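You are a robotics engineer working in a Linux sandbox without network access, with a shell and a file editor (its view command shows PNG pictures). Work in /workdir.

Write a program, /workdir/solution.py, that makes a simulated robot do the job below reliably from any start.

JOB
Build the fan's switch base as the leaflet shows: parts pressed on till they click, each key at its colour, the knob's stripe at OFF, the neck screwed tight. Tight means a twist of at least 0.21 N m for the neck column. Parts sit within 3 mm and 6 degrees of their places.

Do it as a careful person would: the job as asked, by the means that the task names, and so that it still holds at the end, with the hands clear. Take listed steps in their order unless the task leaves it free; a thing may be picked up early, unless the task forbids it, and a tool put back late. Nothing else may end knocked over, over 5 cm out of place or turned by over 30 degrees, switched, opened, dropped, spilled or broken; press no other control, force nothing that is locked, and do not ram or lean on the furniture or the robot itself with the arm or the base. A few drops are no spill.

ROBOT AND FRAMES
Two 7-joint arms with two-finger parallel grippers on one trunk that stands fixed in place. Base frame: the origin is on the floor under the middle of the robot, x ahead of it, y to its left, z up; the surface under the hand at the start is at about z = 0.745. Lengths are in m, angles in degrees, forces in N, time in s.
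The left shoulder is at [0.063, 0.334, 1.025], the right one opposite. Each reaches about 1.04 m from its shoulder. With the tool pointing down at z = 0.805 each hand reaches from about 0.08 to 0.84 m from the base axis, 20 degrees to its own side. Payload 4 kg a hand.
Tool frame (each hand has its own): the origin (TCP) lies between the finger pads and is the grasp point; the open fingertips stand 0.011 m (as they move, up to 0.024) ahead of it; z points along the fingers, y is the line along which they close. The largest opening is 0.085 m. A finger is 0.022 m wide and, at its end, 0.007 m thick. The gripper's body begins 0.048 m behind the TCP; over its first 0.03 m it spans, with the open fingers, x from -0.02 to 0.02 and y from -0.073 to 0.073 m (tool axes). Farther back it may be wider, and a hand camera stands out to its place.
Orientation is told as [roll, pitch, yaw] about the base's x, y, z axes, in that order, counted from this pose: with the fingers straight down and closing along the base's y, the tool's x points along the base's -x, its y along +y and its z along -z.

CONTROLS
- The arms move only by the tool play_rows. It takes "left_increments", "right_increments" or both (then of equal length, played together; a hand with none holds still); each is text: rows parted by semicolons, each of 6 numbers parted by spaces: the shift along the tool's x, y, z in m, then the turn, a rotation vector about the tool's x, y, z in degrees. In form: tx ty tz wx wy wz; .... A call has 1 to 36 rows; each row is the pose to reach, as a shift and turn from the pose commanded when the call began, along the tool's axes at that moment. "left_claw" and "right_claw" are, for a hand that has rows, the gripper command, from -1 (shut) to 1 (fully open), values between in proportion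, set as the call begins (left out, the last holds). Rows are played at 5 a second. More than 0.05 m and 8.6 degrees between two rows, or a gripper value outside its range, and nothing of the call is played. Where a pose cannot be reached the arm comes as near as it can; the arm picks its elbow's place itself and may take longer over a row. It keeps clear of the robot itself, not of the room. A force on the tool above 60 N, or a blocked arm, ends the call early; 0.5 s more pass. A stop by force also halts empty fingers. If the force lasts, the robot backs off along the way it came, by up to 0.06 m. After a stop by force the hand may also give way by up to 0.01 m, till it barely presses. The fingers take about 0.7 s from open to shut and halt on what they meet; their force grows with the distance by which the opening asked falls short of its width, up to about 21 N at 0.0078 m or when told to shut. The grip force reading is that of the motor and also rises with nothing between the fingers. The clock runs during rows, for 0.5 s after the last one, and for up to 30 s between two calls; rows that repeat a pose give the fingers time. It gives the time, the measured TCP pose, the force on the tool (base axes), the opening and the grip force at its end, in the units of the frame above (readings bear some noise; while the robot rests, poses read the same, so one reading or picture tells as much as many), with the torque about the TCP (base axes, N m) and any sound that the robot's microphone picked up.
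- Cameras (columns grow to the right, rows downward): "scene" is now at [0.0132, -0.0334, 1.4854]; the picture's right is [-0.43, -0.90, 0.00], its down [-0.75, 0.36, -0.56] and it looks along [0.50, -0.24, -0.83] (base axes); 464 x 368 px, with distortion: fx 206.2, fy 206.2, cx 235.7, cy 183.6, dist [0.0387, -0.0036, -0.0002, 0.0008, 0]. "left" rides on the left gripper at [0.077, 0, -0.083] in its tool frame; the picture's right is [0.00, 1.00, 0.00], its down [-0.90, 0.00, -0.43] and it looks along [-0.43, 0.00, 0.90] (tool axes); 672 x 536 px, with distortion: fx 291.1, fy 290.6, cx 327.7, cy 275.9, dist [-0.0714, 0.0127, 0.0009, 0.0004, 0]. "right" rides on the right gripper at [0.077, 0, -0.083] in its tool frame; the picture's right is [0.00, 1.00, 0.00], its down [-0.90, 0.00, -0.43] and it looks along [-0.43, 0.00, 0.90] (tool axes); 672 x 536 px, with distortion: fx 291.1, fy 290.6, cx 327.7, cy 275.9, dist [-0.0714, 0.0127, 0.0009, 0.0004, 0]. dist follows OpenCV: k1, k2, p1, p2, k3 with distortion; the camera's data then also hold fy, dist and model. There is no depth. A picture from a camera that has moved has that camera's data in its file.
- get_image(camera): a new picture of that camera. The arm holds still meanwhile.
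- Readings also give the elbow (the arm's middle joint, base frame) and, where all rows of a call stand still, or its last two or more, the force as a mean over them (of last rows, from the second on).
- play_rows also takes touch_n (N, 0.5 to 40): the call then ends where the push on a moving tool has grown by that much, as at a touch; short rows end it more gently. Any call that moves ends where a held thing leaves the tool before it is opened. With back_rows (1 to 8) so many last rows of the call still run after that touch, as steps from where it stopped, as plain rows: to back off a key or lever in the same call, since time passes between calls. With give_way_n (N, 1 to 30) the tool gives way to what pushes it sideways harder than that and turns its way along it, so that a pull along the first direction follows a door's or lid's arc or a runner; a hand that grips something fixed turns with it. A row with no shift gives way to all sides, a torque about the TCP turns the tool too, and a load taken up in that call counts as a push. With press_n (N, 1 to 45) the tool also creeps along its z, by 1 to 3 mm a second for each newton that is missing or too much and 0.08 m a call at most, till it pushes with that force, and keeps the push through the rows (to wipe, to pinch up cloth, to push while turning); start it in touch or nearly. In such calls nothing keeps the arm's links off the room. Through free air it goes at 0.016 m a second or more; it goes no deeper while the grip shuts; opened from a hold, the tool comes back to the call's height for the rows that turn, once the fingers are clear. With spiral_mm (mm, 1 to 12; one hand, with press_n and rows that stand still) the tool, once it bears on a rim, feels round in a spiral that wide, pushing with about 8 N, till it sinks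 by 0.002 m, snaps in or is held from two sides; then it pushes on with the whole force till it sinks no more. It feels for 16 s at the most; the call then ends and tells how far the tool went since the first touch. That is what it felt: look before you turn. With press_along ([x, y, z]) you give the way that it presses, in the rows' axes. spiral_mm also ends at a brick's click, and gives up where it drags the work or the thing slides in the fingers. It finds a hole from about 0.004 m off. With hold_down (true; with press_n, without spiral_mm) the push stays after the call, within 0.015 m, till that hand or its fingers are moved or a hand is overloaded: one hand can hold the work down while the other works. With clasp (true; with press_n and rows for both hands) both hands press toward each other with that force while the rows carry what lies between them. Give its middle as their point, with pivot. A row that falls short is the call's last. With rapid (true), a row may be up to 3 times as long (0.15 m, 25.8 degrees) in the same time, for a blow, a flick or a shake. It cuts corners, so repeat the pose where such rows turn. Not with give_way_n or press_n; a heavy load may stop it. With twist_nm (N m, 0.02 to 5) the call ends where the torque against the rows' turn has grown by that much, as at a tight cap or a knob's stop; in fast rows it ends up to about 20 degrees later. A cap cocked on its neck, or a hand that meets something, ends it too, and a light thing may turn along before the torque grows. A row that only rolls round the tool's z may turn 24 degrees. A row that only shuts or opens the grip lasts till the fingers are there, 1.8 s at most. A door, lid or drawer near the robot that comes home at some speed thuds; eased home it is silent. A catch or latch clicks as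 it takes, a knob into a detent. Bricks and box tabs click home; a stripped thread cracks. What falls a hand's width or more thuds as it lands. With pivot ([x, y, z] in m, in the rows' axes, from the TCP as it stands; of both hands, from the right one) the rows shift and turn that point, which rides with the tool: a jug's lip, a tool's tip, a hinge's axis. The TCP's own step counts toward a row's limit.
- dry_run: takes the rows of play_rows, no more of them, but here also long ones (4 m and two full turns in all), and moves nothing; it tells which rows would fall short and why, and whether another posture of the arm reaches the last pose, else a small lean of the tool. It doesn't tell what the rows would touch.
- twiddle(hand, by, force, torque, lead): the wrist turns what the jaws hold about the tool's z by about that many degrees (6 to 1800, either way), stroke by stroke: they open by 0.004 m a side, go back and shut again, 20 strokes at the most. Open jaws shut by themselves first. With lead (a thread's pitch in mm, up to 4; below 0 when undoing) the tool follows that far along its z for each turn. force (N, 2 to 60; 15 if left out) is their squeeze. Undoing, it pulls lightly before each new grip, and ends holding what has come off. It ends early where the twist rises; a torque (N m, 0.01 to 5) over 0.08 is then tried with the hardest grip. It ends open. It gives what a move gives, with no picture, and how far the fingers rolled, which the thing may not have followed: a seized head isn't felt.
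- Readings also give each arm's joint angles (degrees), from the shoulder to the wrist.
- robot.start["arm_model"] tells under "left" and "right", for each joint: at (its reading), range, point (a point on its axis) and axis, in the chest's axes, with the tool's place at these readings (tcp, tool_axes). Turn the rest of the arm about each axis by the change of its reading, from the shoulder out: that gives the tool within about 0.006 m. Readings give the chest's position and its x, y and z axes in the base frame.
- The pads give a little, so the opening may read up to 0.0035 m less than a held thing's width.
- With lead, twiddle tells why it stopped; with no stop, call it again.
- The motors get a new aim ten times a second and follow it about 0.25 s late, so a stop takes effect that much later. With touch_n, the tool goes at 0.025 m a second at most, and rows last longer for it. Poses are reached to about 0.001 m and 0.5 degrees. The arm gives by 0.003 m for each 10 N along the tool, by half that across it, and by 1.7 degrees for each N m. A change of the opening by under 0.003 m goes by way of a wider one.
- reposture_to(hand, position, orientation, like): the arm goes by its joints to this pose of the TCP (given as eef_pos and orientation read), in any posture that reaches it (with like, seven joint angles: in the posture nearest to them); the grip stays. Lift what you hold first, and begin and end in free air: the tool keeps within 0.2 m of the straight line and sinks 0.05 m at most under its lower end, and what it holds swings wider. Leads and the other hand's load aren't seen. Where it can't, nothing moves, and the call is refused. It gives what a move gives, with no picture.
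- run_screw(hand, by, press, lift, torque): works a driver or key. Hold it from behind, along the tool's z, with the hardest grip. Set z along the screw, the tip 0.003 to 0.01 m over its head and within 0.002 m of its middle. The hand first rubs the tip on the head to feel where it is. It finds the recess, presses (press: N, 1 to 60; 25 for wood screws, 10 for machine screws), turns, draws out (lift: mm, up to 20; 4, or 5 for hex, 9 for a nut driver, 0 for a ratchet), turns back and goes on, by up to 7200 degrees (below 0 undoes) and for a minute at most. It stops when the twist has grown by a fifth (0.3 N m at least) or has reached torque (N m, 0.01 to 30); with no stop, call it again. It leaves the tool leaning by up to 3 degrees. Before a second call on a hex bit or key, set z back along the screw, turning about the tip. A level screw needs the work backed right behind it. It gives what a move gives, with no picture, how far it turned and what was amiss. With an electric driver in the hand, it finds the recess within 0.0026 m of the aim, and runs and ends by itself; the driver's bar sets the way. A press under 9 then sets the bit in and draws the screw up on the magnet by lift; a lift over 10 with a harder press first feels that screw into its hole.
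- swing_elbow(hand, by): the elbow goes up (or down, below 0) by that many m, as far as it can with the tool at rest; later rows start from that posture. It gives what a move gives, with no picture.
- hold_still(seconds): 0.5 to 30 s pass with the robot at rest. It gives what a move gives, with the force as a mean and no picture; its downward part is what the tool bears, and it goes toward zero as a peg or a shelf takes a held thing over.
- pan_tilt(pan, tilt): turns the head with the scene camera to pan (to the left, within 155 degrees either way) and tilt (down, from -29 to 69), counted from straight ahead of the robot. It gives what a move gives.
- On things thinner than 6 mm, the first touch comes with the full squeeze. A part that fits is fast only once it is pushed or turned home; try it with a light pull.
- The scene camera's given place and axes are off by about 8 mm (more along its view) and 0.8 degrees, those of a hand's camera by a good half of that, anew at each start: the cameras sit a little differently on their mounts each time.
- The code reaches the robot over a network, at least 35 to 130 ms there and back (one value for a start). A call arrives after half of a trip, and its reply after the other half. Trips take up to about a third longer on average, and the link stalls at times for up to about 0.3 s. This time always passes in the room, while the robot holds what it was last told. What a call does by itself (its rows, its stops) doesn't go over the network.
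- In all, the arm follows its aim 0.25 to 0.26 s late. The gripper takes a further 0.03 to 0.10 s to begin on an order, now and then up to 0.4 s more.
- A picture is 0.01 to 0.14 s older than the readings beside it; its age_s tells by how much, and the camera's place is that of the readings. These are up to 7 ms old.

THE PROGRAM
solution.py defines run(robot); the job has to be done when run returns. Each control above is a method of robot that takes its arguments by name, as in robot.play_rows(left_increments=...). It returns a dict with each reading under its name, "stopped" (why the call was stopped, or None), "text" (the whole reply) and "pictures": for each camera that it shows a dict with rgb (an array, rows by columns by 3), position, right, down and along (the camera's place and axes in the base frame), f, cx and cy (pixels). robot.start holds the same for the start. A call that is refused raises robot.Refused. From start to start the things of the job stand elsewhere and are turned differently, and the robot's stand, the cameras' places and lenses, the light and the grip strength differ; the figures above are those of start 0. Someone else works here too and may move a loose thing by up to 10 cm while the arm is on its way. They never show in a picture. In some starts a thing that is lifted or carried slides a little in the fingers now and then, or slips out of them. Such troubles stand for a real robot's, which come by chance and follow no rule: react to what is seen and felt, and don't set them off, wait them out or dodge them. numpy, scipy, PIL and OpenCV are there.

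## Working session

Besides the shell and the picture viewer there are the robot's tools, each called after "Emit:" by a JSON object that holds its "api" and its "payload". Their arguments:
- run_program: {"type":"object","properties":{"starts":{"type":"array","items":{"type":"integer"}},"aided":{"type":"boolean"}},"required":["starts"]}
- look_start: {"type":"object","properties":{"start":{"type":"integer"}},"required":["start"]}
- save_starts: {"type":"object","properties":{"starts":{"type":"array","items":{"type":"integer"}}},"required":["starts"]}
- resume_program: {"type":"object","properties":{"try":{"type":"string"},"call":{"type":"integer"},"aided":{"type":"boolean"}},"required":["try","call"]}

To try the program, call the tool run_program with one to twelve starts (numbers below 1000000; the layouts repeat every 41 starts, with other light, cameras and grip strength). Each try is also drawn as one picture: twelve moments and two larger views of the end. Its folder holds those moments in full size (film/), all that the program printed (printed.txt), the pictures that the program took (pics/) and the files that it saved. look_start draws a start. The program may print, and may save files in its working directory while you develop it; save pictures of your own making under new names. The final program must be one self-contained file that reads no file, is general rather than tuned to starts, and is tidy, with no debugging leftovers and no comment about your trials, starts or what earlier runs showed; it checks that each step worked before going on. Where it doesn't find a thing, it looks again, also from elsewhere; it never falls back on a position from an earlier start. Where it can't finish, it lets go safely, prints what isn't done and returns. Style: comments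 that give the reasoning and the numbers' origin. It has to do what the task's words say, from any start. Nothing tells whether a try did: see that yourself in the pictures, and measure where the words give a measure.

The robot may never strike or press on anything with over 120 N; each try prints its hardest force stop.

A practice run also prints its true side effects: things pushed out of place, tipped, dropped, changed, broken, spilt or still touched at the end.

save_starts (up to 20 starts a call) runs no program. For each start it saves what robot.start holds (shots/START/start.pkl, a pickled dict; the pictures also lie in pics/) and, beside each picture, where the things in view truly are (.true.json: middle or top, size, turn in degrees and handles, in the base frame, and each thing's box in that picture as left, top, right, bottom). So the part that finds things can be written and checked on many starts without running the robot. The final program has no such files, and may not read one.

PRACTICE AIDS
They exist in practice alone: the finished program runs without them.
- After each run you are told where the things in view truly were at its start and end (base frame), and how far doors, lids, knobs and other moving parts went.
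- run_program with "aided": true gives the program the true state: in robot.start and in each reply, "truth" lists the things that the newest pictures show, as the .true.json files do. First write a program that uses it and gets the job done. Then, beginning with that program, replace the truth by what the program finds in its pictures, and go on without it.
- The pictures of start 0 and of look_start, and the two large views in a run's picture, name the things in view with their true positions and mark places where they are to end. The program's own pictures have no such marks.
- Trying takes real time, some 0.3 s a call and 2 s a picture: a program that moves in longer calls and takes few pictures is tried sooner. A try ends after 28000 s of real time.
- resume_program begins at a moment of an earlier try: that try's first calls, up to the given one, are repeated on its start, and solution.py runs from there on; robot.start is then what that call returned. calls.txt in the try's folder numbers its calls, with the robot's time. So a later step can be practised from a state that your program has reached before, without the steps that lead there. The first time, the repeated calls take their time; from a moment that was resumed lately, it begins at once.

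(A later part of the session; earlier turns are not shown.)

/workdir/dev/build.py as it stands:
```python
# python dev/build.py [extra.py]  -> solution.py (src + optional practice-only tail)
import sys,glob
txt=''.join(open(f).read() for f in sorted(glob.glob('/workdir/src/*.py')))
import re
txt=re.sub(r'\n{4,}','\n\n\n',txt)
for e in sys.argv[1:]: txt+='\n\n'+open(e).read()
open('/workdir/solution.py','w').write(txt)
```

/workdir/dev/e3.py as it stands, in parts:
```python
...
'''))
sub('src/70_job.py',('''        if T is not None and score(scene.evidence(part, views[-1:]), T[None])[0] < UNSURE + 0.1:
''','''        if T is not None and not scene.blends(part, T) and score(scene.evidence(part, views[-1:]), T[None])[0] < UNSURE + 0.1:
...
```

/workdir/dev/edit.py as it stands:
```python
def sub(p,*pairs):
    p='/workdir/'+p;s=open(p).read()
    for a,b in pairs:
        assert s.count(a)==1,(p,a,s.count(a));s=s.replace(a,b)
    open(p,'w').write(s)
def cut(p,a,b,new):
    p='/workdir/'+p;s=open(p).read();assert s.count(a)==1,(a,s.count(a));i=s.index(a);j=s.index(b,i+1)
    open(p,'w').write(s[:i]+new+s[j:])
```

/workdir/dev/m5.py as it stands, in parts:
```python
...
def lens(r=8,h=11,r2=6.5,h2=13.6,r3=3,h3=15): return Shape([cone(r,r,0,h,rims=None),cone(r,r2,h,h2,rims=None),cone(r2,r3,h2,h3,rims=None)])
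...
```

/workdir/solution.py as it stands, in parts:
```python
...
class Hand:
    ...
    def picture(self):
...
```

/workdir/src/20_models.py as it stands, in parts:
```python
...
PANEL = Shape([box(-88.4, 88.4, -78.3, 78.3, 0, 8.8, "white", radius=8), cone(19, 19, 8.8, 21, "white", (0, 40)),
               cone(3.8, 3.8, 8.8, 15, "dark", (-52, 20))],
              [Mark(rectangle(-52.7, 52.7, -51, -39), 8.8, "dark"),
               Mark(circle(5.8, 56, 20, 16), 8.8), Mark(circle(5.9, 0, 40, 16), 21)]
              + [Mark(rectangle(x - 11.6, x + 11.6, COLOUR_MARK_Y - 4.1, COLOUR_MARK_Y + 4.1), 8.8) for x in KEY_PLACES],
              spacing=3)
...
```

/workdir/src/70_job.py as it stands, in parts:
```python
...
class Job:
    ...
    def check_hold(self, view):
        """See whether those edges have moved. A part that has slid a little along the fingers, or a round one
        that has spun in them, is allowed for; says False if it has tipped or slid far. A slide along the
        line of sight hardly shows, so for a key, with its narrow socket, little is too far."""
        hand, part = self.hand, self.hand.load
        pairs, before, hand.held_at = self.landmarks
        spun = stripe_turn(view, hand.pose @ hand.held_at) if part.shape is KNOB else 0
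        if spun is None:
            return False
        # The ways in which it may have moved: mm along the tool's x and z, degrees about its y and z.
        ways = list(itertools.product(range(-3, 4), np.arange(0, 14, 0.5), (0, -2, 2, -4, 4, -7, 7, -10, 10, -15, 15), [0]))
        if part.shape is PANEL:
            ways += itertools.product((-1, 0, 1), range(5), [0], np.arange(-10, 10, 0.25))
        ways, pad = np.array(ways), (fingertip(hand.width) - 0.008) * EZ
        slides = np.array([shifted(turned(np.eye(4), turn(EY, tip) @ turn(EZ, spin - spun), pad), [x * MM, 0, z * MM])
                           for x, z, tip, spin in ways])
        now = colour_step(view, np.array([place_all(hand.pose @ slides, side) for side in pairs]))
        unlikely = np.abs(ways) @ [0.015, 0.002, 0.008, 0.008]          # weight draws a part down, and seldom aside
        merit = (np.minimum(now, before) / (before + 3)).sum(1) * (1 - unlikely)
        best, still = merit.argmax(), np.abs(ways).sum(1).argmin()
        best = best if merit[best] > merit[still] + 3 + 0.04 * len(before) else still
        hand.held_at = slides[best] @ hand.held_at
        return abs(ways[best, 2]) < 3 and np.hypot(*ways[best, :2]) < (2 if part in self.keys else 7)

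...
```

```bash
cd /workdir/dev; python - <<'E'
from edit import *
sub('src/70_job.py',
('''        ways = list(itertools.product(range(-3, 4), np.arange(0, 14, 0.5), (0, -2, 2, -4, 4, -7, 7, -10, 10, -15, 15), [0]))
        if part.shape is PANEL:
''','''        ways = list(itertools.product(range(-3, 4), np.arange(0, 14, 0.5), (0, -2, 2, -4, 4, -7, 7, -10, 10, -15, 15), [0]))
        if part in self.keys:       # too light to tip, and the edge of a shadow on it would pass for that
            ways = [(0, z, 0, 0) for z in np.arange(0, 7, 0.5)]
        elif part.shape is PANEL:
'''))
E
cd ..; cat src/10_geometry.py | head -150
```

```text
# ----------------------------------------------------------------------------------------------
# Geometry. Poses are 4 x 4 matrices, lengths are metres unless a name or comment says mm.
# ----------------------------------------------------------------------------------------------
MM = 0.001
EX, EY, EZ = np.eye(3)
TOOL_DOWN = np.diag([-1.0, 1.0, -1.0])      # tool axes at the orientation [0, 0, 0]


def unit(v):
    return v / (np.linalg.norm(v, axis=-1, keepdims=True) + 1e-12)


def turn(axis, degrees):
    return cv2.Rodrigues(unit(np.asarray(axis, float)) * np.radians(degrees))[0]


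def rotvec(R):
    return Rotation.from_matrix(R).as_rotvec()


def angle(a, b):
    return np.degrees(np.arccos(np.clip(unit(a) @ unit(b), -1, 1)))


def pose(p=(0, 0, 0), R=None):
    T = np.eye(4)
    T[:3, 3] = p
    if R is not None:
        T[:3, :3] = R
    return T


def inv(T):
    return pose(-T[:3, :3].T @ T[:3, 3], T[:3, :3].T)


def apply(T, points):
    return np.asarray(points) @ T[:3, :3].T + T[:3, 3]


def shifted(T, by):
    return pose(T[:3, 3] + by, T[:3, :3])


def turned(T, R, about):
    """The pose T turned by R round the point `about` (both in T's parent frame)."""
    return pose(about + R @ (T[:3, 3] - about), R @ T[:3, :3])


def heading(v):
    return np.degrees(np.arctan2(v[1], v[0]))


def align(a, b):
    """The smallest turn that takes direction a to direction b."""
    axis = np.cross(a, b)
    if np.linalg.norm(axis) < 1e-9:
        axis = np.cross(a, EX if abs(unit(a)[0]) < 0.9 else EY)
    return turn(axis, angle(a, b))


class Solid:
    """A convex body between two level outlines (mm) with equally many corners."""

    def __init__(self, low, high, z0, z1, tint=None, rims="both"):
        n = len(low)
        self.low = np.c_[low, np.full(n, z0)] * MM
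        self.high = np.c_[high, np.full(n, z1)] * MM
        self.corners = np.vstack([self.low, self.high])
        self.sides = unit(np.cross(np.roll(self.low, -1, 0) - self.low, self.high - self.low))
        self.normals = np.vstack([self.sides, -EZ, EZ])
        self.offsets = np.r_[(self.sides * self.low).sum(1), -z0 * MM, z1 * MM]
        self.middle = self.corners.mean(0)
        self.radius = np.linalg.norm(self.corners - self.middle, axis=1).max()
        self.tint, self.rims = tint, rims

    def placed(self, T):
        """A copy, moved to an upright pose."""
        low, high = apply(T, self.low) / MM, apply(T, self.high) / MM
        return Solid(low[:, :2], high[:, :2], low[0, 2], high[0, 2], self.tint, self.rims)

    def edges(self):
        """(from, to, normal of one face, of the other, crisp). An edge that is not crisp, as on
        a round side, shows only where it is the outline."""
        n = len(self.low)
        for i in range(n):
            j, side, before = (i + 1) % n, self.sides[i], self.sides[i - 1]
            yield self.low[i], self.low[j], side, -EZ, self.rims in ("both", "low")
            yield self.high[i], self.high[j], side, EZ, self.rims in ("both", "high")
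            yield self.low[i], self.high[i], side, before, self.rims == "both" and side @ before < 0.5

    def faces(self):
        n = len(self.low)
        for i in range(n):
            yield np.array([self.low[i], self.low[(i + 1) % n], self.high[(i + 1) % n], self.high[i]]), self.sides[i]
        yield self.low, -EZ
        yield self.high, EZ

    def blocks(self, points, eye):
        """Which of the lines from these points to the eye pass through this body."""
        ray = eye - points
        t = np.clip(((self.middle - points) * ray).sum(1) / (ray * ray).sum(1), 0, 1)
        near = np.linalg.norm(points + t[:, None] * ray - self.middle, axis=1) < self.radius
        hit = np.zeros(len(points), bool)
        if near.any():
            room = self.offsets - 0.05 * MM - points[near] @ self.normals.T
            rate = ray[near] @ self.normals.T
            t = room / np.where(np.abs(rate) < 1e-12, 1e-12, rate)
            entry = np.where(rate <= -1e-12, t, 0).max(1)
            leave = np.where(rate > -1e-12, t, 1).min(1)
            hit[near] = entry < leave
        return hit

    def distance(self, points):
        """A lower bound of the points' distance from the body; below 0 inside."""
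        return (points @ self.normals.T - self.offsets).max(1)


def rectangle(x0, x1, y0, y1, radius=0):
    if not radius:
        return np.array([(x1, y1), (x0, y1), (x0, y0), (x1, y0)], float)
    centres = rectangle(x0 + radius, x1 - radius, y0 + radius, y1 - radius)
    arcs = np.radians(90 * np.arange(4)[:, None] + np.linspace(0, 90, 4))
    return (centres[:, None] + radius * np.stack([np.cos(arcs), np.sin(arcs)], -1)).reshape(-1, 2)


def circle(radius, x=0, y=0, n=24):
    a = 2 * np.pi * np.arange(n) / n
    return np.c_[x + radius * np.cos(a), y + radius * np.sin(a)]


def box(x0, x1, y0, y1, z0, z1, tint=None, radius=0, rims="both"):
    outline = rectangle(x0, x1, y0, y1, radius)
    return Solid(outline, outline, z0, z1, tint, rims)


def cone(r0, r1, z0, z1, tint=None, at=(0, 0), rims="both"):
    return Solid(circle(r0, *at), circle(r1, *at), z0, z1, tint, rims)


class Mark:
    """A printed patch or a hole's mouth (mm) on a level face that looks up (1) or down (-1)."""

    def __init__(self, outline, z, tint=None, facing=1):
        self.corners = np.c_[outline, np.full(len(outline), z)] * MM
        self.normal, self.tint = facing * EZ, tint

    def placed(self, T):
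        corners = apply(T, self.corners) / MM
        return Mark(corners[:, :2], corners[0, 2], self.tint, self.normal[2])
```

```bash
cd /workdir; cat src/30_view.py src/40_scene.py | cut -c1-130
```

```text
# ----------------------------------------------------------------------------------------------
# Pictures, and fitting models to their edges
# ----------------------------------------------------------------------------------------------
BORDER = 24         # px added round a picture, since taking out the lens's barrel widens it
MOUNT_DOUBT = (5, 5, 8, 0.6, 0.6, 0.6)      # mm and degrees by which a hand camera may sit off its told place


class View:
    """One picture, redrawn as a pinhole camera would have taken it."""

    def __init__(self, picture, hand):
        self.hand = hand
        self.f, self.centre = picture["f"], np.array([picture["cx"], picture["cy"]]) + BORDER
        height, width = picture["rgb"].shape[:2]
        lens = np.array([[picture["f"], 0, picture["cx"]], [0, picture.get("fy", self.f), picture["cy"]], [0, 0, 1]])
        plain = np.array([[self.f, 0, self.centre[0]], [0, self.f, self.centre[1]], [0, 0, 1]])
        u, v = cv2.initUndistortRectifyMap(lens, np.array(picture.get("dist", [0] * 5), float), None, plain,
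                                           (width + 2 * BORDER, height + 2 * BORDER), cv2.CV_32FC1)
        self.rgb = cv2.remap(np.ascontiguousarray(picture["rgb"]), u, v, cv2.INTER_CUBIC, borderMode=cv2.BORDER_REPLICATE)
        self.framed = (u > 2) & (v > 2) & (u < width - 3) & (v < height - 3)
        self.framed[[0, -1]] = self.framed[:, [0, -1]] = False
        self.past_fingers = self.framed         # where the hand is not in the way
        self.free = self.framed                 # where its load is not either
        self.tints = {}
        axes = np.c_[picture["right"], picture["down"], picture["along"]]
        self.told = pose(picture["position"], Rotation.from_matrix(axes).as_matrix())

    def tone(self):
        """Colours on a root scale, on which steps in dark and in light places weigh alike."""
        return cv2.GaussianBlur(np.sqrt(self.rgb.astype(np.float32) + 4) * 16, (0, 0), 0.7)

    @property
    def hues(self):
        """Lightness and two colour ratios, relative to the wood. Upright faces are darker and, lit
        from the bench, yellower than level ones; the last term takes that out of the lightness."""
        smooth = cv2.GaussianBlur(self.rgb.astype(np.float32), (0, 0), 0.6)
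        red, green, blue = cv2.split(np.log(smooth + 10) - np.log(self.hand.wood + 10, dtype=np.float32))
        return (red + green + blue) / 3 + 1.7 * (green - blue), red - green, green - blue

    def tint(self, name):
        """How well each pixel has this tint, 0 to 255."""
        if not self.tints:
            hues = self.hues
            for key, ranges in TINTS.items():
                depth = [np.minimum(h - lo, hi - h) / soft for h, (lo, hi), soft in zip(hues, ranges, (0.3, 0.08, 0.08))]
                self.tints[key] = (255 * np.clip(0.5 + functools.reduce(np.minimum, depth), 0, 1)).astype(np.uint8)
        return self.tints[name]

    @property
    def pose(self):
        return self.told @ self.hand.mount_error

    def outline(self, corners, pad, into, value=1):
        """Paint the hull of these points, `pad` px wider, into a mask. What lies behind the camera
        is cut off along the lines between the points."""
        q = apply(inv(self.pose), corners)
        front, behind = q[q[:, 2] > 0.01], q[q[:, 2] <= 0.01]
        if len(front):
            lines = behind - front[:, None]
            cuts = front[:, None] + lines * ((0.01 - front[:, None, 2:]) / lines[..., 2:])
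            q = np.vstack([front, cuts.reshape(-1, 3)])
            hull = cv2.convexHull(np.round(self.centre + self.f * q[:, :2] / q[:, 2:]).astype(np.int32))
            cv2.fillPoly(into, [hull], value)
            cv2.polylines(into, [hull], True, value, 2 * pad + 1)

    def leave_out(self, point_sets, pad):
        mask = np.zeros(self.free.shape, np.uint8)
        for corners in point_sets:
            self.outline(corners, pad, mask)
        self.free = self.free & (mask == 0)

    def with_load(self):
        """The same picture for a look at what the hand holds."""
        view = copy.copy(self)
        view.free = self.past_fingers
        return view

    def project(self, points):
        q = apply(inv(self.pose), points)
        return self.centre + self.f * q[..., :2] / np.maximum(q[..., 2:], 0.005)

    def rays(self, pixels):
        q = (np.asarray(pixels, float) - self.centre) / self.f
        return np.concatenate([q, np.ones_like(q[..., :1])], -1) @ self.pose[:3, :3].T

    def on_level(self, pixels, z):
        ray, eye = self.rays(pixels), self.pose[:3, 3]
        return eye + ray * ((z - eye[2]) / np.minimum(ray[..., 2:], -1e-3))

    def shows(self, pixels):
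        return look_up(self.free, pixels)


def look_up(image, pixels):
    """The nearest pixels' values; beyond the image those of its border."""
    u = np.clip(pixels[..., 0] + 0.5, 0, image.shape[1] - 1).astype(int)
    return image[np.clip(pixels[..., 1] + 0.5, 0, image.shape[0] - 1).astype(int), u]


def sample(image, pixels):
    if not pixels.size:
        return np.zeros(pixels.shape[:-1] + image.shape[2:])
    pixels = pixels.astype(np.float32)
    return cv2.remap(image, pixels[..., 0], pixels[..., 1], cv2.INTER_LINEAR, borderMode=cv2.BORDER_REPLICATE)


def colour_step(view, pairs):
    """How much the colour differs between two tables of points."""
    one, other = (sample(view.tone, view.project(points)) for points in pairs)
    return np.linalg.norm(one - other, axis=2)


def match_edges(view, shape, T, reach, others=(), tint=None):
    """For each edge sample of the model that shows, look `reach` px across the edge for the best
    colour step. Gives the samples' indices and places, the rate at which a sample moves across
    its edge (px for each m), the step's distance (px) and its strength (0 to 1). With a `tint`
    only the model's outline is matched, to where that tint ends: coarser, but it cannot be led
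    astray by a neighbouring edge."""
    camera = view.pose
    index, outline = shape.visible(apply(inv(T), camera[:3, 3]))
    index = index[outline] if tint else index
    points = apply(T, shape.points[index])
    keep = view.shows(view.project(points))
    for other, at in others:
        keep &= ~other.blocks(apply(inv(at), points), apply(inv(at), camera[:3, 3]))
    index, points = index[keep], points[keep]
    if not len(index):
        return index, points, points, np.zeros(0), np.zeros(0)
    q, pixel = apply(inv(camera), points), view.project(points)
    along = unit(view.project(points + 0.1 * MM * shape.tangents[index] @ T[:3, :3].T) - pixel)
    across = np.c_[-along[:, 1], along[:, 0]]
    steps = np.arange(-np.ceil(reach) - 1.5, np.ceil(reach) + 1.6, 0.5)
    line = pixel[:, None] + steps[:, None] * across[:, None]
    image = view.tint(tint) if tint else view.tone
    colours = np.mean([np.atleast_3d(sample(image, line + k * along[:, None])) for k in (-1.2, 0, 1.2)], 0)
    colours *= 0.15 if tint else 1
    slope = np.linalg.norm(colours[:, 2:] - colours[:, :-2], axis=2)
    left, mid, right, steps = slope[:, :-2], slope[:, 1:-1], slope[:, 2:], steps[2:-2]
    strength = mid ** 2 / (mid ** 2 + 6.0 ** 2)             # grain alone makes steps of about 2
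    merit = np.sqrt(mid) * strength * np.exp(-(steps / reach) ** 2) * (mid >= left) * (mid > right)
    at = np.arange(len(index)), merit.argmax(1)
    offset = steps[at[1]] + 0.25 * np.clip((left - right)[at] / np.minimum((left - 2 * mid + right)[at], -1e-6), -1, 1)
    rate = np.c_[across, -(across * q[:, :2]).sum(1) / q[:, 2]] * (view.f / q[:, 2:])
    return index, points, rate @ camera[:3, :3].T, offset, strength[at] * (merit[at] > 0)


def nudged(T, step, about):
    return shifted(turned(T, cv2.Rodrigues(step[3:6])[0], about), step[:3])




def fit(shape, T, views, reaches, doubt, others=(), axes=np.eye(3), tint=None, calibrate=None):
    """Move a model till its edges lie on the pictures' edges, looking less far (`reaches`, px) in
    each round. `doubt` is how far (3 x mm, 3 x degrees, along `axes`) the first guess may be off.
    Given a hand to `calibrate`, the seat of its camera is fitted as well. Gives the pose and the
    share of the edge samples that found an edge."""
    first, frame = T, np.kron(np.eye(2), axes)
    scale = np.r_[[MM] * 3, [np.radians(1)] * 3]
    prior = 1 / (np.r_[np.maximum(doubt, 1e-3), MOUNT_DOUBT if calibrate else [1e-3] * 6] * np.tile(scale, 2)) ** 2
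    for reach in reaches:
        middle, mount = apply(T, shape.middle), calibrate.mount_error if calibrate else np.eye(4)
        gone = np.r_[frame.T @ np.r_[middle - apply(first, shape.middle), rotvec(T[:3, :3] @ first[:3, :3].T)],
                     mount[:3, 3], rotvec(mount[:3, :3])]
        A, b, found = np.diag(prior), -prior * gone, [np.zeros(0)]
        for view in views:
            _, points, rate, offset, strength = match_edges(view, shape, T, reach, others, tint)
            own_rate, own_points = rate @ view.pose[:3, :3], apply(inv(view.pose), points)
            J = np.c_[np.c_[rate, np.cross(points - middle, rate)] @ frame, -own_rate, -np.cross(own_points, own_rate)]
            weight = strength / (1 + (offset / (0.25 * reach + 0.1)) ** 2)
            A, b = A + J.T @ (J * weight[:, None]), b + J.T @ (weight * offset)
            found.append(strength / (1 + offset ** 4))
        step = 1.2 * np.linalg.solve(A, b)          # reweighting makes a plain step fall short
        T = nudged(T, frame @ step[:6], middle)
        if calibrate:
            calibrate.mount_error = mount @ nudged(np.eye(4), step[6:], np.zeros(3))
    found = np.concatenate(found)
    return T, found.sum() / max(len(found), 20)


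def best_fit(fits):
    return max(fits, key=lambda result: result[1])




# ----------------------------------------------------------------------------------------------
# Finding things: try many poses against the colours in the pictures, then fit the best to the edges
# ----------------------------------------------------------------------------------------------
AREA = np.array([[0.25, -0.9], [1.1, 0.3]])         # the part of the bench that the right arm can work on
REACH = 1.02                                        # and how far from its shoulder, measured level
UNSURE = 0.35                                       # the score of a pose that no picture shows
FOUND, SURE = 0.55, 0.7                             # scores at which a thing counts as found, and as beyond doubt
SHARP = 0.55                                        # a share of its edges that bare wood never yields (0.4 at the most)
CLOTH = ("yellow", "green")                         # the clothes that lie on the bench
FLAT, RESTING, LOOSE = (3, 3, 0, 0, 0, 10), (3, 3, 1, 2, 2, 10), (3, 3, 3, 5, 5, 10)      # doubts about a pose, see `fit`
UPRIGHT, OVERTURNED = np.eye(3), turn(EX, 180)
ON_SIDES = [turn(EX, 90), turn(EX, -90), turn(EY, 90), turn(EY, -90)]


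class Thing:
    """Something on the bench. `rests` are the ways in which it can lie, `period` the turn about its
    own z after which it looks the same (0 if it is round)."""

    def __init__(self, name, shape, rests=(UPRIGHT,), period=360):
        self.name, self.shape, self.rests, self.period = name, shape, rests, period
        self.T = None           # its pose, while it is known
        self.tint = shape.solids[0].tint
        self.astray = False     # it was lost from the fingers, or is in the foot: it may lie on anything, at any slant

    @property
    def middle(self):
        return apply(self.T, self.shape.middle)

    def resting(self, T):
        """The way of lying that this pose is nearest to. A round thing can lie on any line of its side."""
        up = T[2, :3]
        if self.period or abs(up[2]) > 0.7:
            return max([UPRIGHT, OVERTURNED] + ON_SIDES, key=lambda rest: rest[2] @ up)
        return align(up * [1, 1, 0], EZ)

    def likest(self, T, other):
        """Of the poses that look the same as T, the one nearest to the other."""
        spin, step = heading(T[:3, :3].T @ other[:3, 0]), self.period or 0.01
        return T @ pose(R=turn(EZ, step * round(spin / step)))

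    def apart(self, T, lift=0.0):
        """How far its farthest corner, lifted so, is from where the pose T would have it."""
        return np.linalg.norm(apply(self.T, self.shape.rough) + lift - apply(T, self.shape.rough), axis=1).max()


def grid(low, high, cell):
    return np.stack(np.meshgrid(*(np.arange(a, b, cell) for a, b in zip(low, high)), indexing="ij"), -1)


def at_height(xy, z):
    return np.concatenate([xy, np.broadcast_to(z, xy.shape[:-1])[..., None]], -1)


def place_all(poses, points):
    return points @ poses[:, :3, :3].transpose(0, 2, 1) + poses[:, None, :3, 3]


class Evidence:
    """What one picture says about one thing, given where the other things stand. Their pixels do
    not count against it, as they may hide it, nor for it if they are of its colour."""

    def __init__(self, view, thing, others):
        self.view, self.thing = view, thing
        cover = np.zeros(view.free.shape, np.uint8)
        for other in others:
            view.outline(apply(other.T, other.shape.corners), 2, cover)
        for other in others:
            alike = thing.tint == other.tint or other.shape is LEAFLET
            for piece in [other.shape] if alike else other.shape.solids + other.shape.marks:
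                if alike or piece.tint in (thing.tint, "grey", None):
                    view.outline(apply(other.T, piece.corners), 2, cover, 2)
                elif piece.tint == other.tint == "white":       # the panel, once on, hides the inside of the foot
                    view.outline(apply(other.T, piece.corners[len(piece.corners) // 2:]), 0, cover, 1)
        self.usable, self.bare = view.free & (cover < 2), view.free & (cover == 0)
        # Round the thing there should be wood, cloth or another thing, and least of all its own colour.
        odd = (255 - functools.reduce(np.maximum, map(view.tint, ("wood", "shade") + CLOTH))) // 2 * self.bare
        self.amiss = np.where(view.free, np.maximum(view.tint(thing.tint) * self.usable, odd), 50)

    def read(self, pixels, tint):
        """How well these pixels have the tint, and how far that is to be trusted (both 0 to 1)."""
        match = look_up(self.view.tint(tint), pixels) / 255 * look_up(self.usable, pixels)
        return match, np.maximum(look_up(self.bare, pixels), match)

    def weigh(self, poses):
        """For each pose: what speaks for it, and the share of it that the picture shows. The thing's
        colours inside its outline speak for it, anything amiss just outside against it."""
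        view, shape = self.view, self.thing.shape
        points, normals, tints, shares = shape.paint
        sight = view.pose[:3, 3] - place_all(poses, shape.middle[None])[:, 0]
        facing = shares[(np.einsum("nij,ni->nj", poses[:, :3, :3], sight) @ SIGHTS.T).argmax(1)]
        pixels = view.project(place_all(poses, points))
< truncated lines 279-325 >
... return beyond.max(-1), sides.normals[beyond.argmax(-1)] @ self.board[:3, :3].T

    def floor(self, xy, pad=0.0):
        return TABLE + BOARD_THICKNESS * (self.off_board(xy)[0] < pad)

    def support(self, thing, xy):
        """The height at which the thing would come to rest at these points."""
        if not thing.astray:
            return self.floor(xy)
        in_foot = np.abs(apply(inv(self.foot.T), at_height(xy, TABLE))[..., :2]) < FOOT_HULL.hi[:2]
        return np.where(in_foot.all(-1), self.foot.T[2, 3] + self.deck, self.floor(xy))

    def settle(self, thing, turns, xy):
        """The poses in which a thing, turned so, comes to rest with its middle over these points.
        With its middle just past the board's edge it leans from there down to the bench."""
        shape = thing.shape
        corners = (shape.corners - shape.middle) @ turns.transpose(0, 2, 1)
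        height = -corners[..., 2].min(1)
        beyond, out = self.off_board(xy)
        along = np.einsum("nki,ni->nk", corners, out)
        along = np.where(corners[..., 2] < 3.2 * MM - height[:, None], along, 0)
        ahead, behind = along.max(1), -along.min(1)
        tilt = np.zeros(len(xy))
        for _ in range(4):
            run = beyond + ahead * np.cos(tilt) - height * np.sin(tilt)
            tilt = np.arctan2(BOARD_THICKNESS, np.maximum(run, 0.011)) * (beyond > 0) * (beyond < behind)
        turns = Rotation.from_rotvec(np.cross(EZ, out) * tilt[:, None]).as_matrix() @ turns
        poses = np.tile(np.eye(4), (len(xy), 1, 1))
        poses[:, :3, :3], poses[:, :2, 3] = turns, xy - (turns @ shape.middle)[:, :2]
        poses[:, 2, 3] = self.support(thing, xy) - (turns[:, 2] @ shape.corners.T).min(1)
        return poses

    def seeds(self, thing, evidence, low, high):
        """The places where a patch of the thing's colour and size stands out."""
        size = np.sort(thing.shape.hi - thing.shape.lo)
        cell = np.clip(size[1] / 6, 0.003, 0.012)
        places = grid(low, high, cell)
        places = at_height(places, np.maximum(self.support(thing, places), TABLE + BOARD_THICKNESS) + size[0] / 2)
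        match, trust = np.sum([e.read(e.view.project(places), thing.tint) for e in evidence], 0)
        plan, spot = (match / (trust + 0.3)).astype(np.float32), 0.3 * np.sqrt(size[1] * size[2]) / cell
        plan, long = cv2.GaussianBlur(plan, (0, 0), spot), int(4 * thing.shape.radius / cell) | 1
        # Whatever runs on for twice the thing's length is a wall or an edge.
        plan -= np.maximum(*(cv2.morphologyEx(plan, cv2.MORPH_OPEN, np.ones(line)) for line in ((1, long), (long, 1))))
        plan *= np.linalg.norm(places[..., :2] - evidence[0].view.hand.shoulder[:2], axis=2) < REACH
        peaks = (plan == cv2.dilate(plan, np.ones((int(4 * spot) | 1,) * 2))) & (plan > max(0.04, 0.25 * plan.max()))
        return places[peaks][np.argsort(-plan[peaks])[:7]]

    def guesses(self, thing, evidence, seed):
        """The best poses round a seed, one for each way of lying and each sector of its heading."""
        shape, rng, kept = thing.shape, np.random.default_rng(0), []
        span = 3 if shape.radius > 0.04 else 2         # on a long thing the seed may lie far from the middle
        spots = seed[:2] + grid((-span, -span), (span + 1, span + 1), 1).reshape(-1, 2) * 0.16 * shape.radius
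        for rest in thing.rests:
            period = thing.period if abs(rest[2, 2]) > 0.5 else 360
            for sector in range(0, max(period, 1), 90):
                yaws = np.arange(sector, sector + 90, 15) if period else np.zeros(1)
                kept.append([rest, np.c_[np.tile(spots, (len(yaws), 1)), np.repeat(yaws, len(spots))]])
        for round_ in range(4):         # keep the better half, and look closer round each one's best
            rests = np.concatenate([np.tile(rest, (len(tries), 1, 1)) for rest, tries in kept])
            tries = np.concatenate([tries for _, tries in kept])
            poses = self.settle(thing, Rotation.from_rotvec(np.radians(tries[:, 2:]) * EZ).as_matrix() @ rests, tries[:, :2])
            scores = score(evidence, poses)
            groups = np.split(np.arange(len(tries)), len(kept))
            best = sorted((i[scores[i].argmax()] for i in groups), key=lambda i: -scores[i])
            best = [i for i in best[:max(6, len(best) // 2)] if scores[i] > scores[best[0]] - 0.25]
            if scores[best[0]] < UNSURE:
                break
            scatter = np.array([0.1 * shape.radius, 0.1 * shape.radius, 7]) / 1.7 ** round_
            kept = [[rests[i], tries[i] + np.r_[np.zeros((1, 3)), rng.normal(size=(39, 3))] * scatter] for i in best]
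        return [(scores[i], poses[i]) for i in best]

    def tumbled(self, thing, evidence, guesses):
        """Shake each guess free of its support, ever more gently, toward the poses that score best."""
        shape, rng = thing.shape, np.random.default_rng(0)
        for size in 0.75 ** np.arange(8):
            better = []
            for _, T in guesses:
                middle = apply(T, shape.middle)
                steps = rng.normal(size=(120, 6)) * size * [0.005, 0.005, 0.009, 0.35, 0.35, 0.2]
                poses = np.array([T] + [nudged(T, step, middle) for step in steps])
                poses[:, 2, 3] += np.maximum(TABLE - place_all(poses, shape.rough)[..., 2].min(1), 0)
                scores = score(evidence, poses)
                better.append((scores.max(), poses[scores.argmax()]))
            guesses = sorted(better, key=lambda guess: -guess[0])[:max(4, len(better) - 1)]
        return guesses

    def blends(self, thing, T):
        """Whether the thing would lie on a ground of its own colour, as the white key does on the panel."""
        alike = thing.tint == self.foot.tint == "white"
        return alike and self.support(thing, apply(T, thing.shape.middle)[:2]) > TABLE + 0.02

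    def by_outline(self, thing, views):
        """There it shows only as a bright top amid its own shadow. Gives the poses in which that is plainest."""
        spots = at_height(grid((-88, -78), (89, 79), 2).reshape(-1, 2) * MM, self.deck)
        rim = np.array([(side, along)[::way] for side in (-1, 1) for along in (-0.7, -0.25, 0.25, 0.7) for way in (1, -1)])
        guesses = []
        for rest, yaw in itertools.product(thing.rests, range(0, 180, 12)):
            size, steps = np.abs(rest) @ (thing.shape.hi - thing.shape.lo), 0
            rims = np.array([at_height(rim * (size[:2] / 2 + pad), size[2]) for pad in (-2.5 * MM, 1.5 * MM)])
            for view in views:
                inner, outer = view.project(apply(self.foot.T, spots[:, None] + rims[:, None] @ turn(EZ, yaw).T))
                step = np.clip((sample(view.tone, inner) - sample(view.tone, outer)).mean(2) / 12, -1, 1)
                steps += (view.shows(inner) * (step + 2 * (look_up(view.tint(thing.tint), inner) / 255 - 1))).mean(1)
            xy = apply(self.foot.T, spots[steps.argmax()])[None, :2]
            guesses.append((steps.max(), self.settle(thing, (self.foot.T[:3, :3] @ turn(EZ, yaw) @ rest)[None], xy)[0]))
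        return [T for _, T in sorted(guesses, key=lambda guess: -guess[0])[:6]]

    def evidence(self, thing, views):
        return [Evidence(view, thing, self.others(thing)) for view in views]

    def agreement(self, thing, T, view):
        return score(self.evidence(thing, [view]), T[None])[0]

    def stands_out(self, thing, T, view):
        """Whether its edges alone show the thing to be there. Glare can wash out the colour of its top."""
        return self.refine(thing, T, [view], (2, 1.5), FLAT)[1] > SHARP

    def search(self, thing, views, near=None, within=0.0):
        """The thing's best pose in these pictures and its score, or (None, 0)."""
        evidence, found = self.evidence(thing, views), []
        low, high = AREA if near is None else (near[:2] + side * (within + thing.shape.radius) for side in (-1, 1))
        for seed in self.seeds(thing, evidence, low, high):
            showing = nearest(evidence, seed, thing.shape.radius)
            guesses = self.guesses(thing, showing, seed) if showing else []
            if thing.astray and showing[1:] and guesses[0][0] > UNSURE:
                guesses = guesses[:2] + self.tumbled(thing, showing, guesses)
            found += [(s, T, showing) for s, T in guesses]
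        if thing.T is not None and (showing := nearest(evidence, thing.middle, thing.shape.radius)):
            found.append((score(showing, thing.T[None])[0] + 0.05, thing.T, showing))
        found.sort(key=lambda f: -f[0])

        def polished(T, showing):
            reaches = (6, 4, 3, 2, 1.5, 1.5)[2 * (thing.shape.radius < 0.05):]
            doubt = LOOSE if thing.astray and showing[1:] else RESTING
            T, edges = self.refine(thing, T, [e.view for e in showing], reaches, doubt)
            # By edges alone a true fit finds 0.7 or more, a false one up to 0.54: FOUND belongs halfway between.
            merit = edges - 0.07 if self.blends(thing, T) else score(showing, T[None])[0]
            return merit + 0.6 * edges + 0.03 * (T[2, 2] > 0.7), T, merit, showing      # in doubt, it stands upright

        upright = [i for i, (_, T, _) in enumerate(found) if T[2, 2] > 0.7][:2]       # too likely to drop on colour alone
        fits = [polished(T, showing) for i, (s, T, showing) in enumerate(found)
                if s > UNSURE and (i in upright or i < 6 and s > found[0][0] - 0.15)]
        if self.blends(thing, self.foot.T) and (showing := nearest(evidence, self.foot.middle, self.foot.shape.radius)):
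            fits += [polished(T, showing) for T in self.by_outline(thing, [e.view for e in showing])]
        if not fits:
            return None, 0
        _, T, _, showing = max(fits, key=lambda f: f[0])
        if thing.period == 360:         # the other way round it has much the same outline
            half_turn = turn(thing.resting(T)[2] @ T[:3, :3].T, 180)
            fits.append(polished(turned(T, half_turn, apply(T, thing.shape.middle)), showing))
        best, rng = max(fits, key=lambda f: f[0]), np.random.default_rng(0)
        for _ in range(60 if thing.astray and showing[1:] else 0):      # so free a fit is apt to stick on the wrong edges
            step = rng.normal(size=6) * np.r_[2, 2, 5, np.array([6, 6, 3]) / thing.shape.radius] * MM
            T = nudged(best[1], step, apply(best[1], thing.shape.middle))
            best = max(best, polished(T, showing), key=lambda f: f[0])
        return best[1:3]

    def find_leaflet(self, foot, views):
        """Its lower edge is a line as long as the sheet with wood before it and paper behind."""
        best = (0.25, None)
        for yaw in range(-30, 31, 2):
            frame = pose(np.r_[foot.T[:2, 3], TABLE], foot.T[:3, :3] @ turn(EZ, yaw))
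            places = apply(frame, at_height(grid((-0.5, 0.06), (0.5, 0.36), 0.004), 0.0))
            seen = [(view, view.project(places)) for view in views]
            count = sum(view.shows(pixels) for view, pixels in seen) + 0.1
            wood, paper = (sum(look_up(view.tint(tint), pixels) / 255 * view.shows(pixels) for view, pixels in seen) / count
                           for tint in ("wood", "white"))
            edge = (wood[:, :-3] * paper[:, 3:]).astype(np.float32)
            sheet, longer = (cv2.blur(edge, (1, cells), borderType=cv2.BORDER_CONSTANT) for cells in (105, 125))
            line = 3 * sheet - 2 * longer           # 105 cells are the sheet's 0.42 m; the line has to end there
            i, j = np.unravel_index(line.argmax(), line.shape)
            best = max(best, (line[i, j], pose(places[i, j + 2], frame[:3, :3])), key=lambda b: b[0])
        if best[1] is not None:
            return fit(LEAFLET, best[1], views, (8, 5, 3, 2), (10, 5, 0, 0, 0, 2), axes=best[1][:3, :3])[0]

    def map_bench(self, views):
        """Tell bare wood from cloth and from the void beyond the bench's edges."""
        places = at_height(grid(AREA[0] - 0.05, AREA[1] + 0.15, 0.01), TABLE + BOARD_THICKNESS / 2)
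        wood, cloth, count = np.zeros((3,) + places.shape[:2])
        for view in views:
            cover = np.zeros(view.free.shape, np.uint8)
            for thing in self.others():
                view.outline(apply(thing.T, thing.shape.corners), 4, cover)
            pixels = view.project(places)
            seen = look_up(view.free & (cover == 0), pixels)
            wood += seen * look_up(view.tint("wood"), pixels) / 255
            cloth += seen * np.max([look_up(view.tint(tint), pixels) for tint in CLOTH], 0) / 255
            count += seen
        disc = cv2.getStructuringElement(cv2.MORPH_ELLIPSE, (3, 3))
        odd = cv2.morphologyEx((wood < 0.6 * count).astype(np.uint8), cv2.MORPH_OPEN, disc) > 0
        self.bench, self.beyond = places[::2, ::2, :2][(~odd & (count > 0))[::2, ::2]], places[odd][:, :2]
        # A heap of cloth is up to 0.11 m high, and no steeper than about 50 degrees from its rim.
        heap = cv2.morphologyEx((cloth > 0.5 * count).astype(np.uint8), cv2.MORPH_OPEN, disc)
        inward = 0.01 * cv2.distanceTransform(heap, cv2.DIST_L2, 3)
        self.cloth = at_height(places[..., :2], TABLE + np.minimum(0.005 + 1.2 * inward, 0.11))[heap > 0]

    def hiding(self, thing, T, *left_out):
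        """The things near enough to hide some of this one."""
        return [(other.shape, other.T) for other in self.others(thing, *left_out)
                if np.linalg.norm(other.middle - T[:3, 3]) < other.shape.radius + thing.shape.radius + 0.05]

    def refine(self, thing, T, views, reaches, doubt):
        return fit(thing.shape, T, views, reaches, doubt, self.hiding(thing, T))

    def measure(self, thing, T, views):
        """The last word on a pose. If the thing lies flat, its height and tilt are known better than
        pictures can tell; otherwise (on the board's edge, on cloth) they are fitted too."""
        loose, share = self.refine(thing, T, views, (3, 2, 1.5, 1.5), LOOSE if views[1:] else RESTING)
        middle = apply(loose, thing.shape.middle)
        levelled = align(loose[:3, :3] @ thing.resting(loose)[2], EZ) @ loose[:3, :3]
        flat = self.settle(thing, levelled[None], middle[None, :2])[0]
        if angle(flat[2, :3], thing.resting(loose)[2]) < 0.1 and self.support(thing, middle[:2]) == self.floor(middle[:2]):
            flat, flat_share = self.refine(thing, flat, views, (3, 2, 1.5, 1.5), FLAT)
            if flat_share > share - 0.08 - 0.17 * (angle(flat[2, :3], loose[2, :3]) < 10 and not thing.astray):
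                return flat
        return loose


def nearest(evidence, place, radius, count=4):
    """The pictures that show this place best."""
    around = at_height(place[:2] + circle(0.7 * radius, n=8), place[2])
    worth = [e.view.shows(e.view.project(around)).mean() / np.linalg.norm(e.view.pose[:3, 3] - place) for e in evidence]
    return [evidence[i] for i in np.argsort(worth)[::-1][:count] if worth[i] > 0.3 * max(worth)]
```

```bash
cd /workdir; cat > src/00_head.py <<'E'
"""Builds the fan's switch base in the leaflet's order: weight, capacitor, switch block and timer into the
foot, the panel on top, the neck screwed tight, then the keys, the knob and the lens.

The right hand's camera finds each part by its colour, and a model of the part is fitted to the edges in the
picture. Every part is looked at again just before it is taken, and the foot just before the part goes in,
since either may have been moved. Parts are lowered by feel and pushed till they click. One that has slid
in the fingers, has fallen, or lies badly for the hand is sought again, set down and taken anew.
"""
import copy
import functools
import itertools
import re

import cv2
import numpy as np
from scipy.spatial import cKDTree
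from scipy.spatial.transform import Rotation


E
python dev/build.py; head -24 solution.py; awk 'length>125' solution.py | wc -l; python -m py_compile solution.py && echo ok; grep -n "open(\|pickle\|imwrite\|start [0-9]\|trial\|print(" solution.py; mkdir -p dev/bak/src_042 && cp src/* dev/bak/src_042/; cp solution.py dev/bak/solution_042.py
```

```text
"""Builds the fan's switch base in the leaflet's order: weight, capacitor, switch block and timer into the
foot, the panel on top, the neck screwed tight, then the keys, the knob and the lens.

The right hand's camera finds each part by its colour, and a model of the part is fitted to the edges in the
picture. Every part is looked at again just before it is taken, and the foot just before the part goes in,
since either may have been moved. Parts are lowered by feel and pushed till they click. One that has slid
in the fingers, has fallen, or lies badly for the hand is sought again, set down and taken anew.
"""
import copy
import functools
import itertools
import re

import cv2
import numpy as np
from scipy.spatial import cKDTree
from scipy.spatial.transform import Rotation


# ----------------------------------------------------------------------------------------------
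# Geometry. Poses are 4 x 4 matrices, lengths are metres unless a name or comment says mm.
# ----------------------------------------------------------------------------------------------
MM = 0.001
EX, EY, EZ = np.eye(3)
0
ok
1816:                print(f"{part.name}: {trouble}")
2151:            print(f"Stopped: {trouble}.")
2152:    print("Not fitted: " + ", ".join(part.name for part in job.to_do) + "." if job.to_do else "The switch base is built.")
```

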